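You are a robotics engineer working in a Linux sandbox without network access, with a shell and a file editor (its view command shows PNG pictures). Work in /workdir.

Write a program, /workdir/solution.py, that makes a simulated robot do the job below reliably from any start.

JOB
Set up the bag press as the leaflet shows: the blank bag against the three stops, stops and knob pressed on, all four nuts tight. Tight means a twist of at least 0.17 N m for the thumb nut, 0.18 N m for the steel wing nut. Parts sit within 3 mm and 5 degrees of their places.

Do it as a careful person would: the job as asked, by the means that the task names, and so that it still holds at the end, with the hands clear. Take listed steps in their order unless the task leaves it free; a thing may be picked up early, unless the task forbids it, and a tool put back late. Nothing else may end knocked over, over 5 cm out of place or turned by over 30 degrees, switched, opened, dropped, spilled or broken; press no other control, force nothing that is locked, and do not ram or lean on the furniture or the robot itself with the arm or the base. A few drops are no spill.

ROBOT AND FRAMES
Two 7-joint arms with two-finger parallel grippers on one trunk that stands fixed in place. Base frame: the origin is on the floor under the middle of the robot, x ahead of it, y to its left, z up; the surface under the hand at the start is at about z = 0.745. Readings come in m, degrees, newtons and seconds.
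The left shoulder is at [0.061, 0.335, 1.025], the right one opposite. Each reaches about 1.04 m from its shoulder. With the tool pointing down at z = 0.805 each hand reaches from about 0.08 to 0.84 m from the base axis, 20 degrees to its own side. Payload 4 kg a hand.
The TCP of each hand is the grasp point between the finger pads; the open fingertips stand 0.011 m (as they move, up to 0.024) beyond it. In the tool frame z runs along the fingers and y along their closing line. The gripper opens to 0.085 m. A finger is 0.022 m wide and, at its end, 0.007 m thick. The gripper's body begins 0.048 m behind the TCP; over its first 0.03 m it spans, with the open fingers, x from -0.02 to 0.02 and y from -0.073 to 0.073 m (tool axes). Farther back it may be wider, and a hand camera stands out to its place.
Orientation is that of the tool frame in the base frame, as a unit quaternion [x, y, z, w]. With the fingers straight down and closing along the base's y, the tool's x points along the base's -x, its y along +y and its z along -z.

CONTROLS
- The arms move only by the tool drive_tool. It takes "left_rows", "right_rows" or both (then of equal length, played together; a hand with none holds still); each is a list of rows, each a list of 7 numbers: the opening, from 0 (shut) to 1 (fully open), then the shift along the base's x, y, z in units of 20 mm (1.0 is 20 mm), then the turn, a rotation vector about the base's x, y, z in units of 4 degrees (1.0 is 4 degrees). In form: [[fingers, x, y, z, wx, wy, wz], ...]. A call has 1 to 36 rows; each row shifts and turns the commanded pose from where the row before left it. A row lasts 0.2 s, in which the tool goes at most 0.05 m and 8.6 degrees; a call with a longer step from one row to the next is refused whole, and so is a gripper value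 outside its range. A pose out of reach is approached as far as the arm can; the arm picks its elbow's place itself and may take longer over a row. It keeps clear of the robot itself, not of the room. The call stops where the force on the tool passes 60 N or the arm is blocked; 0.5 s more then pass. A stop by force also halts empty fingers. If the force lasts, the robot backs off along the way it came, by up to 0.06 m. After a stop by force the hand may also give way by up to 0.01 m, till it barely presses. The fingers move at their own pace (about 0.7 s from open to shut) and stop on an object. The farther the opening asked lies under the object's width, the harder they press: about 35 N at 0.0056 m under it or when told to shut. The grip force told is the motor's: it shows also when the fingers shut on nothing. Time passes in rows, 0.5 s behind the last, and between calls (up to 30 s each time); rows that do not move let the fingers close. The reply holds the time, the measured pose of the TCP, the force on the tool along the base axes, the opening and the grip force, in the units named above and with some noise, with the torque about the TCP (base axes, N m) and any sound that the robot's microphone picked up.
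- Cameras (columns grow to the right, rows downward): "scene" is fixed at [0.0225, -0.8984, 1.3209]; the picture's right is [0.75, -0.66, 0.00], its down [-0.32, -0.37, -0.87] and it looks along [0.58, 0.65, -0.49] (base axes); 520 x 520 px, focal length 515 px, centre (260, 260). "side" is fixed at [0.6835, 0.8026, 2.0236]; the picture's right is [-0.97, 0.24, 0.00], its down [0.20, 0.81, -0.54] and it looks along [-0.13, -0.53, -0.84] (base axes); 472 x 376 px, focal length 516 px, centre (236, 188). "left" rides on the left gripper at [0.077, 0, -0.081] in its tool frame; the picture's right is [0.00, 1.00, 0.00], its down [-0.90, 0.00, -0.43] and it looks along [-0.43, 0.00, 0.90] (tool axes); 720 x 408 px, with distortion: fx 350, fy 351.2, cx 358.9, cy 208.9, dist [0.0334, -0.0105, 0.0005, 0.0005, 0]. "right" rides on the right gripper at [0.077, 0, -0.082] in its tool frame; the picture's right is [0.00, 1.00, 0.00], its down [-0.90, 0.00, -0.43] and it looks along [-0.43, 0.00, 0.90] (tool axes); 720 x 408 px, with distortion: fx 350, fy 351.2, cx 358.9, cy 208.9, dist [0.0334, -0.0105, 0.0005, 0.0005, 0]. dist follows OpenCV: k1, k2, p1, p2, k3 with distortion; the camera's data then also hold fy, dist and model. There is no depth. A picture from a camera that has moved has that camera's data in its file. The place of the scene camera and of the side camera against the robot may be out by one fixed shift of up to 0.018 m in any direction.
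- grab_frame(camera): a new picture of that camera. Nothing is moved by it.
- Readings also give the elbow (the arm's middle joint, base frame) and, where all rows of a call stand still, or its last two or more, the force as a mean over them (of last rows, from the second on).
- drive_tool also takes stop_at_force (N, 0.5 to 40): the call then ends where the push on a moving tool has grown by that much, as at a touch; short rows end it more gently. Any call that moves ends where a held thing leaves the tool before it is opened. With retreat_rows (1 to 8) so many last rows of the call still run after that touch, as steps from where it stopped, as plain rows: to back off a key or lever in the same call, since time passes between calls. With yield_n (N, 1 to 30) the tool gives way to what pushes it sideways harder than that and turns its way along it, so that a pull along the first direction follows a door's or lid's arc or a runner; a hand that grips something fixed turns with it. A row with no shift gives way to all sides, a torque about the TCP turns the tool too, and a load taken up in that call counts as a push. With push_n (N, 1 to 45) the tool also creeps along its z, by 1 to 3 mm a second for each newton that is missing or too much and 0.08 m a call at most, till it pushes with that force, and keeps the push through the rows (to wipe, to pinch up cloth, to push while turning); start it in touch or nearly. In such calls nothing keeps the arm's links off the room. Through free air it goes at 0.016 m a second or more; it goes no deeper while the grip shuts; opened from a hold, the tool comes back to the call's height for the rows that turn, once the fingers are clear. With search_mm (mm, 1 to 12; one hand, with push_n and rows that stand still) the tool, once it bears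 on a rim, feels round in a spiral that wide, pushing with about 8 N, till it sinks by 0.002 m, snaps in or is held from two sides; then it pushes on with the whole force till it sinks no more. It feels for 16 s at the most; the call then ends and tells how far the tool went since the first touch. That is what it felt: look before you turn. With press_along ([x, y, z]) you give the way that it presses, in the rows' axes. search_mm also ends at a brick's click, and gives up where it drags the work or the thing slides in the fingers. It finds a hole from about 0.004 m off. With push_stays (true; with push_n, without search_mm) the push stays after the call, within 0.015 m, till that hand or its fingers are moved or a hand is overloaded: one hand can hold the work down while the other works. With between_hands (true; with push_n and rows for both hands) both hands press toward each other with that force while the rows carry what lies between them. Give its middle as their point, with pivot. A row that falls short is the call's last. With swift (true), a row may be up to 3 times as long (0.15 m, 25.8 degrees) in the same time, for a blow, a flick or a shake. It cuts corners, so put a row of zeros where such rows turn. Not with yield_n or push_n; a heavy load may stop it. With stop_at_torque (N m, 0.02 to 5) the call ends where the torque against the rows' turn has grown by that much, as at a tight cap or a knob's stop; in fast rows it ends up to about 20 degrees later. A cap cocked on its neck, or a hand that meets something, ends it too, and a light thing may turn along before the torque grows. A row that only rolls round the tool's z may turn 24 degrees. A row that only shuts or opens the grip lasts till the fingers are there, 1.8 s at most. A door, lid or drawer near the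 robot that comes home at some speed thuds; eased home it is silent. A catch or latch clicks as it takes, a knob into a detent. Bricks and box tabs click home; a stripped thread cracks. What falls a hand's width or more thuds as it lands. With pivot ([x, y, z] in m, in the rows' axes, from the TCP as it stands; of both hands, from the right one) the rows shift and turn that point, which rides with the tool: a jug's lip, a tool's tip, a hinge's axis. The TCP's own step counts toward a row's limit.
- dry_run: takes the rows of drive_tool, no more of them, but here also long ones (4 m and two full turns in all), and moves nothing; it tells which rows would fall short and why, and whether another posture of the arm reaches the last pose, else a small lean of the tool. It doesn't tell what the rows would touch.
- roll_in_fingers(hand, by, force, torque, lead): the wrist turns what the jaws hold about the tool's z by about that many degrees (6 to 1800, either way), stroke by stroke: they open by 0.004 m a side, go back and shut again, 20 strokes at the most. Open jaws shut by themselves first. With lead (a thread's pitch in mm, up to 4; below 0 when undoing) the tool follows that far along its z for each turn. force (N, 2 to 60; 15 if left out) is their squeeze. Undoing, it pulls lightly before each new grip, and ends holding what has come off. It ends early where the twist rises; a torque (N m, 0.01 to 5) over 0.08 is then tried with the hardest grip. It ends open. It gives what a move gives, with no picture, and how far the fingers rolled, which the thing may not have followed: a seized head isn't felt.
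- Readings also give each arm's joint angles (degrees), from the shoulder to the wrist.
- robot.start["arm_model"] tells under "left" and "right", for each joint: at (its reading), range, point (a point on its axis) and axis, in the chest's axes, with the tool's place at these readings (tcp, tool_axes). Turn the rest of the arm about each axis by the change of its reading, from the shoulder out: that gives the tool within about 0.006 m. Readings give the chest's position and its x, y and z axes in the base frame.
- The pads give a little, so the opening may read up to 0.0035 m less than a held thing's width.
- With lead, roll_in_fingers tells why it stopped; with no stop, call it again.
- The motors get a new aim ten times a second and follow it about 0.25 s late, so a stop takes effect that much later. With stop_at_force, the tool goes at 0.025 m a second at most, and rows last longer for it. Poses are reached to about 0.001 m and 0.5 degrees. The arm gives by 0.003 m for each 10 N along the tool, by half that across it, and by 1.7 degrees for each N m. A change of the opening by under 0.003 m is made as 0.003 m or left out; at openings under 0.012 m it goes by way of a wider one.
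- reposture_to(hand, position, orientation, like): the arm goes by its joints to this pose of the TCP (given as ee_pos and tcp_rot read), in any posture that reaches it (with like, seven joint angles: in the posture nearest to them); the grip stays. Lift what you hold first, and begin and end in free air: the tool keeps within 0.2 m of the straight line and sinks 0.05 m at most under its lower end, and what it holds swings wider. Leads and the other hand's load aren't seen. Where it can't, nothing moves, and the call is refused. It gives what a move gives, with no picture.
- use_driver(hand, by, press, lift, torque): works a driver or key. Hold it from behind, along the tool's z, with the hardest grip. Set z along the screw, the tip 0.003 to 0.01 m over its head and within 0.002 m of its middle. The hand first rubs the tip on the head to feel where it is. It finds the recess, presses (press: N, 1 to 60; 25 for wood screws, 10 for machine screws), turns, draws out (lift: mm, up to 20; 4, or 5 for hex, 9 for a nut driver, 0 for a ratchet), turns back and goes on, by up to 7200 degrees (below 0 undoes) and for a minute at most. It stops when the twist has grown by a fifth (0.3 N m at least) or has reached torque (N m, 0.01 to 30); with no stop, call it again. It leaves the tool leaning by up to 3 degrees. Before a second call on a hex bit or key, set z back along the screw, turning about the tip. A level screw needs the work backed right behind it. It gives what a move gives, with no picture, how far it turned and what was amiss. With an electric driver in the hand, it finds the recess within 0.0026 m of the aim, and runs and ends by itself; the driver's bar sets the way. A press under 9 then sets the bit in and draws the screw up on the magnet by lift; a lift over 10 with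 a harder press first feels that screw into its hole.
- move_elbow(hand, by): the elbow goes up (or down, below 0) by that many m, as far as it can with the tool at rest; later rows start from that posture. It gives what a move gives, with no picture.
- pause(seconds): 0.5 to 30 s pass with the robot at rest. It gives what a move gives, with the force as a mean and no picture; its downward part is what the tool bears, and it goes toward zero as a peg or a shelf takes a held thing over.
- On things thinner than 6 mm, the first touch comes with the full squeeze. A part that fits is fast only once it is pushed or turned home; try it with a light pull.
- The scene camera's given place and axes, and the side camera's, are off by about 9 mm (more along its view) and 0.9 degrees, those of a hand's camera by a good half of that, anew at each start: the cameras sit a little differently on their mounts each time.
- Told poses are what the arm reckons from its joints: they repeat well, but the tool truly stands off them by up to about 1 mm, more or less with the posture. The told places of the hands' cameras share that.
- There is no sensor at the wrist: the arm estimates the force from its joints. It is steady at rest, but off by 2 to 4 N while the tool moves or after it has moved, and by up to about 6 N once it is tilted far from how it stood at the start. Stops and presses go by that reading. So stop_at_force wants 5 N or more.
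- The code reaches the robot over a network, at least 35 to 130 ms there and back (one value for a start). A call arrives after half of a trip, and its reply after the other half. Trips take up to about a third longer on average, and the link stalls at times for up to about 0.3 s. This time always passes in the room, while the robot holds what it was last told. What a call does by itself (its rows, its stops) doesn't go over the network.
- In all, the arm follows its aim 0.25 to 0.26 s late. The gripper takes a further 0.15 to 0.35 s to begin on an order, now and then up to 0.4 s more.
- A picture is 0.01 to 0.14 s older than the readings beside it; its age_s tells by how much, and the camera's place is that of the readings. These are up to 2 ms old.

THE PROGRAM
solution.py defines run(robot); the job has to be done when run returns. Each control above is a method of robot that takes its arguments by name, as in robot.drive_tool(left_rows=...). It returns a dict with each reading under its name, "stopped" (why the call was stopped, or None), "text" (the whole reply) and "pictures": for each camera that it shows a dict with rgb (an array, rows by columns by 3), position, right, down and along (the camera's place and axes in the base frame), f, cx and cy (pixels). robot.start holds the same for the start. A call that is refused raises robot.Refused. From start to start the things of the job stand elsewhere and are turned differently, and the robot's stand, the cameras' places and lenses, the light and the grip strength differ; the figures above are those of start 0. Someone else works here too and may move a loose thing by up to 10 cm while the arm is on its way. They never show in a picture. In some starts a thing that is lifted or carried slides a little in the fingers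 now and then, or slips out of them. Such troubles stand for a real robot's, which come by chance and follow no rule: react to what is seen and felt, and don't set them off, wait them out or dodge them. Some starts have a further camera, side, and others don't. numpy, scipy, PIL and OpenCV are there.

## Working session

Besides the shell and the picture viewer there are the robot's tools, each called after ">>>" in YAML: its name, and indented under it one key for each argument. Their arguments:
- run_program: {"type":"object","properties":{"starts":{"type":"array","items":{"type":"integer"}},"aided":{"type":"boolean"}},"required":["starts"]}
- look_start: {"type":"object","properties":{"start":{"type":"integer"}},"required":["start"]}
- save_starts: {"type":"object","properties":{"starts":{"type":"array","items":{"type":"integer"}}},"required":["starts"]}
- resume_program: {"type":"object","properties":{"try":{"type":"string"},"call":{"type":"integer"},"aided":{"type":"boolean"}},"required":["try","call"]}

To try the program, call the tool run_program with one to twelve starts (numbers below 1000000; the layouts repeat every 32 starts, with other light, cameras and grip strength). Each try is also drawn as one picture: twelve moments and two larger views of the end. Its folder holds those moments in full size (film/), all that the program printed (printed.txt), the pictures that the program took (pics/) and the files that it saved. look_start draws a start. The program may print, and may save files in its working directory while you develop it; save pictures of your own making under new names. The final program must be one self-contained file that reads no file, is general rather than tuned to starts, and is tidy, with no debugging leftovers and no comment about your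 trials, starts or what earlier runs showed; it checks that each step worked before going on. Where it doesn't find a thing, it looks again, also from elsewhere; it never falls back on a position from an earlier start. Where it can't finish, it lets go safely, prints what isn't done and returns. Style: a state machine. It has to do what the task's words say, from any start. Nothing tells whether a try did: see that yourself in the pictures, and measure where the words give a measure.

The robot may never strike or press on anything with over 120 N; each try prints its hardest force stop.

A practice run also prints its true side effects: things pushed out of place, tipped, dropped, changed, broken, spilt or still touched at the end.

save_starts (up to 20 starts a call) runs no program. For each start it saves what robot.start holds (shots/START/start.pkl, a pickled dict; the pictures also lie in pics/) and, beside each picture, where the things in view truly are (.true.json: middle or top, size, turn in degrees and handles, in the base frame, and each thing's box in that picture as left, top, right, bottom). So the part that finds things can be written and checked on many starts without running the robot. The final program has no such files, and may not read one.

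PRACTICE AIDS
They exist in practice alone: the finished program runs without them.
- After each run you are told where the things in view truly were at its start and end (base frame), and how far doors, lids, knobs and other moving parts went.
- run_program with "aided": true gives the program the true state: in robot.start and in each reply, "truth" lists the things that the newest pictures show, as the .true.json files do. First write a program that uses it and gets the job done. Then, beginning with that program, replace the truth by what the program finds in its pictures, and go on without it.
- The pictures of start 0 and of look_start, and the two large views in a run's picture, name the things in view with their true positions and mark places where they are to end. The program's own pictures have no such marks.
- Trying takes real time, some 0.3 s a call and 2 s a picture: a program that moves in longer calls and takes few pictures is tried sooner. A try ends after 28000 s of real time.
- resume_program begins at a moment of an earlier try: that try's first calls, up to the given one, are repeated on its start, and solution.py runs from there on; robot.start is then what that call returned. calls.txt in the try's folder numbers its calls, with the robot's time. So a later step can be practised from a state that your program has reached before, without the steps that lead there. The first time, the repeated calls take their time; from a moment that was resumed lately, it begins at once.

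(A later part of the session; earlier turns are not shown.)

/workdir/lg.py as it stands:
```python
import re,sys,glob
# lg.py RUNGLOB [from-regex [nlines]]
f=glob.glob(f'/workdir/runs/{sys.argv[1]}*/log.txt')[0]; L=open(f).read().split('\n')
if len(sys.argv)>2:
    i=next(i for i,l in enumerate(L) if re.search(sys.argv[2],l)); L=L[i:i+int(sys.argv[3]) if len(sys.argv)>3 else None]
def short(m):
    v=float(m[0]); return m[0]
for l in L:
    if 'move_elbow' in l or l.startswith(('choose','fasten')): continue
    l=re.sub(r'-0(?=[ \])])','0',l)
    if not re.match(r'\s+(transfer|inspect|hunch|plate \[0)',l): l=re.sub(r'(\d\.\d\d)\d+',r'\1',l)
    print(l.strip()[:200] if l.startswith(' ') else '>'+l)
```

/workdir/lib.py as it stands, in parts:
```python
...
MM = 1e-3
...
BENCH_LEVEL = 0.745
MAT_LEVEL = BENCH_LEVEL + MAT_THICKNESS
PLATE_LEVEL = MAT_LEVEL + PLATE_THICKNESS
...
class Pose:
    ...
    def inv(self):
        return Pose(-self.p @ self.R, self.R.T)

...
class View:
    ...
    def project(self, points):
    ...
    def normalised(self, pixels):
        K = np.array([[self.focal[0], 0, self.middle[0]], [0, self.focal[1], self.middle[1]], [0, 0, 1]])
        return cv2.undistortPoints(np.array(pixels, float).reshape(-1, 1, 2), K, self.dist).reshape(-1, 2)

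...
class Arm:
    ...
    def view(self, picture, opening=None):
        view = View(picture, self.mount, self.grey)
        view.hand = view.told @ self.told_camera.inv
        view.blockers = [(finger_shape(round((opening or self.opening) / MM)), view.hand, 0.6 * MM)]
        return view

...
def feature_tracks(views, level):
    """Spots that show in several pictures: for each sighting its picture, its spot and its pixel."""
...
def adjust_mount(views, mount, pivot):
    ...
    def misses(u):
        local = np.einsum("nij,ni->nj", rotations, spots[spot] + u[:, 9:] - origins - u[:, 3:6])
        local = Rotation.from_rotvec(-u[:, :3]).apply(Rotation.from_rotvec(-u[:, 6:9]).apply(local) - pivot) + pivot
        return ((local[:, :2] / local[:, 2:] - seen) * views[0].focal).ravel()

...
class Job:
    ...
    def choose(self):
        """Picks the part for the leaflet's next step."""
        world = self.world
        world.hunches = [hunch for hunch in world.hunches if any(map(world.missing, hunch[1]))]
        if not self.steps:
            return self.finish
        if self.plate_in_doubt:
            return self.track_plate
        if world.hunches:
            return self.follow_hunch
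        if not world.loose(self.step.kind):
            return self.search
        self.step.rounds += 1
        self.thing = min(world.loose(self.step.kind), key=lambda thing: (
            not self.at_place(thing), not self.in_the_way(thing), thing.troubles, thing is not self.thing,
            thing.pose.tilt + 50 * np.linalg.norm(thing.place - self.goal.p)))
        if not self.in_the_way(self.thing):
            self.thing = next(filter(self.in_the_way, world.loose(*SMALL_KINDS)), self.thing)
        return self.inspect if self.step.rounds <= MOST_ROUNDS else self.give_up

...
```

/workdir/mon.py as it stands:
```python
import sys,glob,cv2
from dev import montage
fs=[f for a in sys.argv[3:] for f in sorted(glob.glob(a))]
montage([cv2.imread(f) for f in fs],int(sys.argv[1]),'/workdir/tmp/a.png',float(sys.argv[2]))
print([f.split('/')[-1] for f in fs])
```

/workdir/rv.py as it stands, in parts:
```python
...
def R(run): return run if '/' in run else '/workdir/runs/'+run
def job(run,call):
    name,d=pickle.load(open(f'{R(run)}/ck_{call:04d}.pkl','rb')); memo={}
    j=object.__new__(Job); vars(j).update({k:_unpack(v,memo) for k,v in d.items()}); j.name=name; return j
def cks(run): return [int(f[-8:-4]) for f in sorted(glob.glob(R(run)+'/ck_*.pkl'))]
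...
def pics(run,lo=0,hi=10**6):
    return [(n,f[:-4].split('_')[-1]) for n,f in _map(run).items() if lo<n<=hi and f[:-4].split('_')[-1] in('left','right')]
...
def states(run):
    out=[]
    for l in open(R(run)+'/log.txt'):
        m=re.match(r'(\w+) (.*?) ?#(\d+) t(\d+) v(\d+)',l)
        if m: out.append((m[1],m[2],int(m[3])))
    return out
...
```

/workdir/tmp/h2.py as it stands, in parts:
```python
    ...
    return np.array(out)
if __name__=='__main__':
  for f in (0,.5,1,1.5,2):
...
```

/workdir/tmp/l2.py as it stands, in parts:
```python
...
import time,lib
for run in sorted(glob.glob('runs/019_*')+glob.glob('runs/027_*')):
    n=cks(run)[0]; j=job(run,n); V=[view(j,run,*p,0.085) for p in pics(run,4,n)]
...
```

```bash
cd /workdir; cat > tmp/c1.py <<'EOF'
from rv import *
import lib,time
def ba(views,mount,pivot,focal=0.0,trans=5*MM,pose_noise=(0.4*MM,0.0006)):
    picture, spot, places = feature_tracks(views, MAT_LEVEL)
    seen = np.vstack([v.normalised(v.project(places[picture == i])) for i, v in enumerate(views) if (picture == i).any()])
    origins = np.array([(v.told @ mount).p for v in views])[picture]
    rotations = np.array([(v.told @ mount).R for v in views])[picture]
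    spots = np.stack([np.bincount(spot, places[:, k]) for k in range(3)], 1) / np.bincount(spot)[:, None]
    G=7; first_spot = G + 6 * len(views)
    columns = np.c_[np.tile(np.arange(G), (len(spot), 1)), G + 6 * picture[:, None] + np.arange(6), first_spot + 3 * spot[:, None] + np.arange(3)]
    heights = first_spot + 2 + 3 * np.arange(len(spots))
    spread = np.r_[[0.007] * 3,[trans]*3,max(focal,1e-7), np.tile([pose_noise[0]] * 3 + [pose_noise[1]] * 3, len(views)), np.full(spots.size, 0.02)]
    def misses(u):
        g,u=u[:,:G],u[:,G:]
        local = np.einsum("nij,ni->nj", rotations, spots[spot] + u[:, 6:] - origins - u[:, :3])
        local = Rotation.from_rotvec(-g[:, :3]).apply(Rotation.from_rotvec(-u[:, 3:6]).apply(local) - pivot-g[:,3:6]) + pivot
        return ((local[:, :2] / local[:, 2:]*(1+g[:,6:]) - seen) * views[0].focal).ravel()
    x = np.zeros(len(spread))
    for scale in (4, 2, 1, 0.7, 0.5, 0.5, 0.5):
        miss = misses(x[columns]); n=G+9
        slopes = np.stack([(misses(x[columns] + 1e-6 * e) - miss) / 1e-6 for e in np.eye(n)], 1)
        J = sparse.csr_matrix((slopes.ravel(), (np.repeat(np.arange(len(miss)), n), np.repeat(columns, 2, 0).ravel())), (len(miss), len(x)))
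        error = np.linalg.norm(miss.reshape(-1, 2), axis=1)
        weight = np.repeat(1 / (1 + (error / scale) ** 2) ** 2, 2) / 0.3 ** 2
        stiffness, strayed = spread ** -2.0, x.copy()
        if scale <= 2:
            above = (spots[:, 2] + x[heights])[:, None] - (BENCH_LEVEL, MAT_LEVEL, PLATE_LEVEL)
            strayed[heights] = above[np.arange(len(above)), np.abs(above).argmin(1)]
            stiffness[heights] += (MM * (1 + (strayed[heights] / (2.5 * MM * scale)) ** 2)) ** -2
        x -= spsolve((J.T @ sparse.diags(weight) @ J + sparse.diags(stiffness)).tocsc(), J.T @ (weight * miss) + stiffness * strayed)
    return x[:G],len(spot),np.median(error),x[G:first_spot].reshape(-1,6).std(0)
if __name__=='__main__':
  for run in sorted(glob.glob('runs/027_*')):
    n=cks(run)[0]; j=job(run,n); S=states(run)
    for a in j.arms:
        P=[p for (st,k,lo),(_,_,hi) in zip(S,S[1:]) if st in('survey','inspect','check','follow_hunch','search') for p in pics(run,lo,hi) if p[1]==a.side][:26]
        V=[view(j,run,*p,0.085) for p in P]; cam=a.told_camera@a.mount; pivot=cam.inv(np.zeros(3))
        for f in(0,0.02):
            g,m,e,sd=ba(V,a.mount,pivot,f)
            print(run[-4:],a.side,len(V),m,'rot',np.degrees(g[:3]),'shift(tool)',cam.R@g[3:6]/MM,'f%%%.2f'%(g[6]*100),round(e,2),sd[:3]/MM,flush=True)
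EOF
./py tmp/c1.py
```

```text
t100 left 26 1860 rot [ 0.07  0.07 -0.01] shift(tool) [-0.88 -0.48 -0.13] f%0.00 0.1 [0.3  0.22 0.28]
t100 left 26 1860 rot [ 0.06  0.07 -0.02] shift(tool) [-0.73 -0.48 -0.38] f%0.16 0.1 [0.3  0.22 0.29]
t100 right 16 509 rot [ 0.12 -0.02 -0.01] shift(tool) [-0.63  0.07 -0.57] f%0.00 0.13 [0.16 0.16 0.13]
t100 right 16 509 rot [ 0.12 -0.02 -0.01] shift(tool) [-0.61  0.07 -0.62] f%0.03 0.13 [0.16 0.16 0.14]
t101 left 26 3515 rot [ 0.17 -0.13  0.09] shift(tool) [-0.94  0.63 -0.35] f%0.00 0.12 [0.24 0.32 0.27]
t101 left 26 3515 rot [ 0.16 -0.13  0.09] shift(tool) [-0.76  0.63 -0.64] f%0.13 0.12 [0.24 0.32 0.27]
t101 right 26 1514 rot [ 0.01 -0.09  0.02] shift(tool) [-0.08  0.46 -0.34] f%0.00 0.13 [0.14 0.18 0.18]
t101 right 26 1514 rot [ 0.   -0.09  0.02] shift(tool) [ 0.02  0.46 -0.49] f%0.08 0.13 [0.14 0.18 0.18]
t106 left 26 3207 rot [ 0.1  -0.    0.03] shift(tool) [-0.62 -0.29  1.  ] f%0.00 0.13 [0.15 0.13 0.29]
t106 left 26 3207 rot [ 0.09 -0.    0.03] shift(tool) [-0.55 -0.28  0.89] f%0.05 0.13 [0.15 0.13 0.29]
t106 right 26 1088 rot [ 0.1  -0.1  -0.05] shift(tool) [-0.16  0.54  8.45] f%-0.00 0.11 [0.27 0.2  0.18]
t106 right 26 1088 rot [ 0.11 -0.09 -0.05] shift(tool) [-0.28  0.54  8.64] f%-0.11 0.11 [0.27 0.2  0.17]
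t108 left 18 2303 rot [ 0.06 -0.24  0.03] shift(tool) [0.48 0.51 6.96] f%-0.00 0.16 [0.7  0.5  0.47]
t108 left 18 2303 rot [ 0.06 -0.24  0.03] shift(tool) [0.47 0.51 6.99] f%-0.01 0.16 [0.7  0.5  0.46]
t108 right 26 996 rot [ 0.11 -0.13 -0.09] shift(tool) [-0.66  0.47  2.24] f%-0.00 0.1 [0.22 0.26 0.21]
t108 right 26 996 rot [ 0.13 -0.13 -0.09] shift(tool) [-0.76  0.47  3.  ] f%-0.09 0.1 [0.22 0.25 0.22]
t113 left 20 975 rot [0.06 0.11 0.13] shift(tool) [-0.11 -1.18  0.03] f%0.00 0.12 [0.25 0.23 0.24]
t113 left 20 975 rot [0.06 0.11 0.13] shift(tool) [-0.09 -1.17  0.06] f%0.02 0.12 [0.25 0.22 0.24]
t113 right 26 1274 rot [ 0.27  0.   -0.02] shift(tool) [-0.87 -0.25 -0.6 ] f%0.00 0.15 [0.16 0.17 0.13]
t113 right 26 1274 rot [ 0.26  0.   -0.02] shift(tool) [-0.67 -0.25 -0.95] f%0.19 0.14 [0.15 0.17 0.14]
rt96 left 26 3350 rot [ 0.   -0.01 -0.05] shift(tool) [-0.26 -0.47 -0.47] f%0.00 0.14 [0.48 0.39 0.44]
rt96 left 26 3350 rot [-0.   -0.01 -0.05] shift(tool) [-0.23 -0.47 -0.54] f%0.03 0.14 [0.48 0.39 0.44]
rt96 right 26 791 rot [ 0.17 -0.01 -0.08] shift(tool) [-0.55  0.34  0.7 ] f%-0.00 0.13 [0.24 0.43 0.24]
rt96 right 26 791 rot [ 0.18 -0.02 -0.09] shift(tool) [-0.73  0.36  1.21] f%-0.19 0.13 [0.25 0.43 0.24]
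```

```bash
cd /workdir; python3 lg.py 027_start108 '^inspect hinge bar' 13; ./py mon.py 4 1 'runs/027_start108/v04[4-7]*'
```

```text
>inspect hinge bar #202 t354 v43 right
MISS [0.27 3.3 0.43] [-0.11 0.22 0.11] [0.9 -1.2 -0.6]
go failed True None [0 -0.00 0]
inspect hinge bar (hinge bar [0.09 -0.503 -0.271] [0.642 0.282 0.753] -90.0 0.116 0.965)
>plan hinge bar #208 t365 v44 left
transfer left final 4.7 w 16.0 pick [0.644 0.284 0.788] -89.3 [-4.9 -16.1 0] put [0.651 -0.028 0.808] -90.1 [-5.0 0.008 0]
>grasp hinge bar #208 t365 v44 left
pregrasp [-0.36 -0.20 0.00] [0 0.00 0.05] (254.8 358.3) 0.70
gripped 0.01 0.01 [-1.38 0.24 1.56]
>carry hinge bar #214 t378 v45 left
held ([-0.72 -0.01 0] [0 0.01 -0.00]) ([-1.06 -0.03 -2.5] [0.00 -0.45 -0.01]) (0.44 0.75)
base [2.1 -1.64 0] 0.66
>seat hinge bar #216 t380 v47 left
['v044_pregrasp.jpg', 'v045_held.jpg', 'v046_base.jpg', 'v047_check.jpg']
```

View /workdir/tmp/a.png

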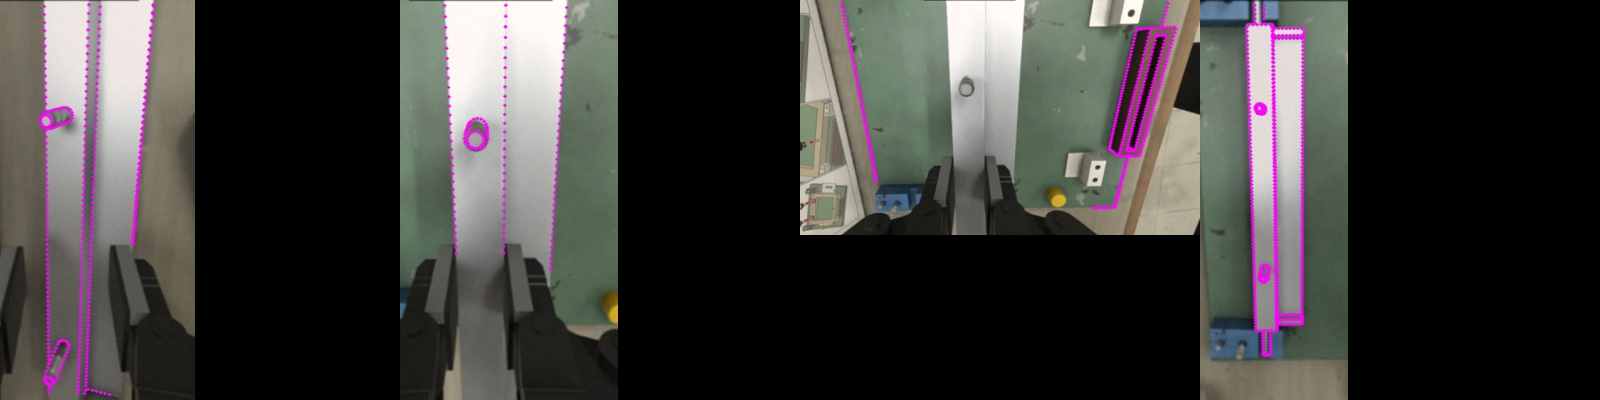

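```bash
cd /workdir; wc -l src/*.py; cat src/c_arm.py
```

```text
   402 src/a_geom.py
   110 src/b_shapes.py
   135 src/b_things.py
   160 src/c_arm.py
   125 src/d_calib.py
   166 src/e_find.py
   315 src/f_world.py
   347 src/g_plan.py
   629 src/h_job.py
  2389 total


# ---------------------------------------------------------------- the arms

def tool_rotation(yaw, lean=(0, 0, 0)):
    """The tool pointing down with its camera toward the yaw, then leant by a level rotation vector."""
    return Rotation.from_rotvec(lean, degrees=True).as_matrix() @ turn(Z, yaw) @ DOWN


def yaw_and_lean(R):
    lean = unit(np.cross(-Z, R[:, 2])) * angle_between(-Z, R[:, 2])
    return heading(Rotation.from_rotvec(lean, degrees=True).inv().apply(R[:, 0])), lean


def distance(a, b):
    """One figure for how far two poses lie apart: a degree counts as a millimetre."""
    return np.linalg.norm(a.p - b.p) + np.linalg.norm(rotation_vector(a.R @ b.R.T)) * MM


class Arm:
    """One arm with its gripper and its camera."""

    def __init__(self, robot, side):
        self.robot, self.side = robot, side
        self.outward = -Y if side == "right" else Y
        self.shoulder = SHOULDER * (1, self.outward[1], 1)
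        self.read(robot.start)
        self.aim, self.yaw = self.pose, yaw_and_lean(self.pose.R)[0]
        self.asked_opening = self.opening
        self.told_camera = self.pose.inv @ View(robot.start["pictures"][side]).told
        self.mount, self.grey = Pose(), np.ones(3)

    def read(self, reply):
        def value(name):
            return np.array(reply[f"{self.side}_{name}"], float)

        self.reply = reply
        self.pose = Pose(value("ee_pos"), Rotation.from_quat(value("tcp_rot")).as_matrix())
        self.opening, self.force, self.torque = float(value("opening")), value("contact_force"), value("ft_torque")
        self.elbow = value("elbow")

    def posture(self, p, R):
        """With the elbow upright: the wrist's distance from the shoulder, and its twist, bend and winding."""
        def signed(a, b, about):
            return np.degrees(np.arctan2((np.cross(a, b) * about).sum(-1), (a * b).sum(-1)))

        along = R[..., 2]
        reach = p - WRIST_BEHIND * along - self.shoulder
        span = np.linalg.norm(reach, axis=-1, keepdims=True)
        elbow_axis = unit(np.cross(Z, reach))
        cosine = np.clip((span ** 2 + FOREARM ** 2 - UPPER_ARM ** 2) / (2 * span * FOREARM), -1, 1)
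        forearm = (cosine * reach - np.sqrt(1 - cosine ** 2) * np.cross(reach, elbow_axis)) / span
        hinge = unit(np.cross(forearm, along))
        return span[..., 0], signed(elbow_axis, hinge, forearm), signed(forearm, along, hinge), signed(hinge, -R[..., 1], -along)

    def strain(self, p, R):
        """How awkward these poses are for the arm: 0 where it is at ease, infinite out of its reach."""
        span, twist, bend, wind = self.posture(p, R)
        strain = (ramp(span, 0.7, 0.726) + ramp(span, 0.3, 0.255) + 2 * ramp(bend, 22, 8) + ramp(bend, 100, 112)
                  + ramp(np.abs(twist), 60, 115) + 0.3 * ramp(np.abs(wind), 90, 155) + 2 * ramp(np.abs(wind), 155, 180))
        return np.where((span > 0.255) & (span < 0.726) & (bend < 112) & (np.abs(twist) < 115), strain, np.inf)

    def winding(self, pose, yaw):
        """How far the wrist is wound at this pose with this unwrapped yaw."""
        plain = yaw - heading(pose.p - WRIST_BEHIND * pose.R[:, 2] - self.shoulder)
        return plain + np.clip(wrap(self.posture(pose.p, pose.R)[3] - plain), -60, 60)

    def course(self, waypoints, pace=0.045, swing=8.0):
        """Poses from the aim through the waypoints, a row apart, each with its unwrapped yaw."""
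        here, yaw = self.aim, self.yaw
        steps = []
        for there in waypoints:
            lean = yaw_and_lean(here.R)[1]
            new_yaw, new_lean = yaw_and_lean(there.R)
            new_yaw = yaw + wrap(new_yaw - yaw)
            if np.linalg.norm(there.p - here.p) > 0.1 or abs(new_yaw - yaw) > 20:
                new_yaw -= 360 * round(self.winding(there, new_yaw) / 360)
            sweep = abs(new_yaw - yaw) + np.linalg.norm(new_lean - lean)
            count = int(np.ceil(max(np.linalg.norm(there.p - here.p) / pace, sweep / swing, 1e-6)))
            for s in np.arange(1, count + 1) / count:
                part_yaw = yaw + s * (new_yaw - yaw)
                steps.append((Pose(here.p + s * (there.p - here.p), tool_rotation(part_yaw, lean + s * (new_lean - lean))), part_yaw))
            here, yaw = there, new_yaw
        return steps

    def rows(self, poses):
        return [[float(np.clip(self.asked_opening / FULL_OPENING, 0, 1)), *((b.p - a.p) / 0.02).tolist(),
                 *(rotation_vector(b.R @ a.R.T) / 4).tolist()] for a, b in zip([self.aim] + poses, poses)]

    def drive(self, rows, **options):
        self.read(self.robot.drive_tool(**{f"{self.side}_rows": rows}, **options))
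        return self.reply["stopped"]

    def take_pose_as_aim(self):
        """After a call that ended elsewhere than planned: the last joint tells which way the wrist is wound."""
        self.aim, self.yaw = self.pose, yaw_and_lean(self.pose.R)[0]
        wound = -self.outward[1] * self.reply[f"{self.side}_joint angles"][6]
        self.yaw += 360 * round((wound - self.winding(self.pose, self.yaw)) / 360)

    def move(self, *waypoints, opening=None, pace=0.045, swing=8.0, **options):
        """Goes through the waypoints; tells whether it got there.  The aim follows the robot's commanded pose."""
        if opening is not None:
            self.asked_opening = opening
        steps = self.course(waypoints, pace, swing)
        for first in range(0, len(steps), 36):
            chunk = steps[first:first + 36]
            stopped = self.drive(self.rows([pose for pose, _ in chunk]), **options)
            if stopped and "row's line" in stopped and "stop_at_force" in options:
                along = unit(chunk[-1][0].p - self.aim.p)
                self.aim = self.aim.shifted(along * (along @ (self.pose.p - self.aim.p)))
                return False
            if stopped or "now the measured one" in self.reply["text"]:
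                self.take_pose_as_aim()
                return False
            self.aim, self.yaw = chunk[-1]
        log_miss(self)  #DEV
        return distance(self.aim, self.pose) < 3.5 * MM

    def set_opening(self, opening):
        self.asked_opening = opening
        self.drive(self.rows([self.aim]))

    def let_go(self, opening):
        """Opens the fingers; tells the twist about the upright that they bore till then."""
        twist = self.torque[2]
        self.set_opening(opening)
        return twist - self.torque[2]

    def feel_down(self, force):
        """Presses down, and feels round in a spiral where it bears on a rim."""
        self.drive(self.rows([self.aim] * 2), push_n=force, search_mm=4, press_along=[0, 0, -1])
        self.take_pose_as_aim()

    def raise_elbow(self):
        """Brings the elbow back upright if it has swung aside."""
        reach = self.pose.p - WRIST_BEHIND * self.pose.R[:, 2] - self.shoulder
        along = unit(reach)
        bulge = self.elbow - self.shoulder - along * (along @ (self.elbow - self.shoulder))
        upright = unit(Z - along * along[2]) * np.linalg.norm(bulge)
        if angle_between(bulge, upright) > 25 and upright[2] - bulge[2] > 0.012:
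            self.read(self.robot.move_elbow(hand=self.side, by=float(upright[2] - bulge[2])))

    def unwind(self):
        """From free air, goes by its joints to an easy posture high over the bench."""
        home = Pose(self.shoulder + (0.36, 0, 0.09), DOWN)
        self.read(self.robot.reposture_to(hand=self.side, position=home.p.tolist(), like=[0, 15, 0, 85, 0, 80, 0],
                                          orientation=Rotation.from_matrix(home.R).as_quat().tolist()))
        self.aim, self.yaw = home, 0.0

    def picture(self):
        return self.robot.grab_frame(camera=self.side)["pictures"][self.side]

    def view(self, picture, opening=None):
        view = View(picture, self.mount, self.grey)
        view.hand = view.told @ self.told_camera.inv
        view.blockers = [(finger_shape(round((opening or self.opening) / MM)), view.hand, 0.6 * MM)]
        return view

    def look(self):
        return self.view(self.picture())
```

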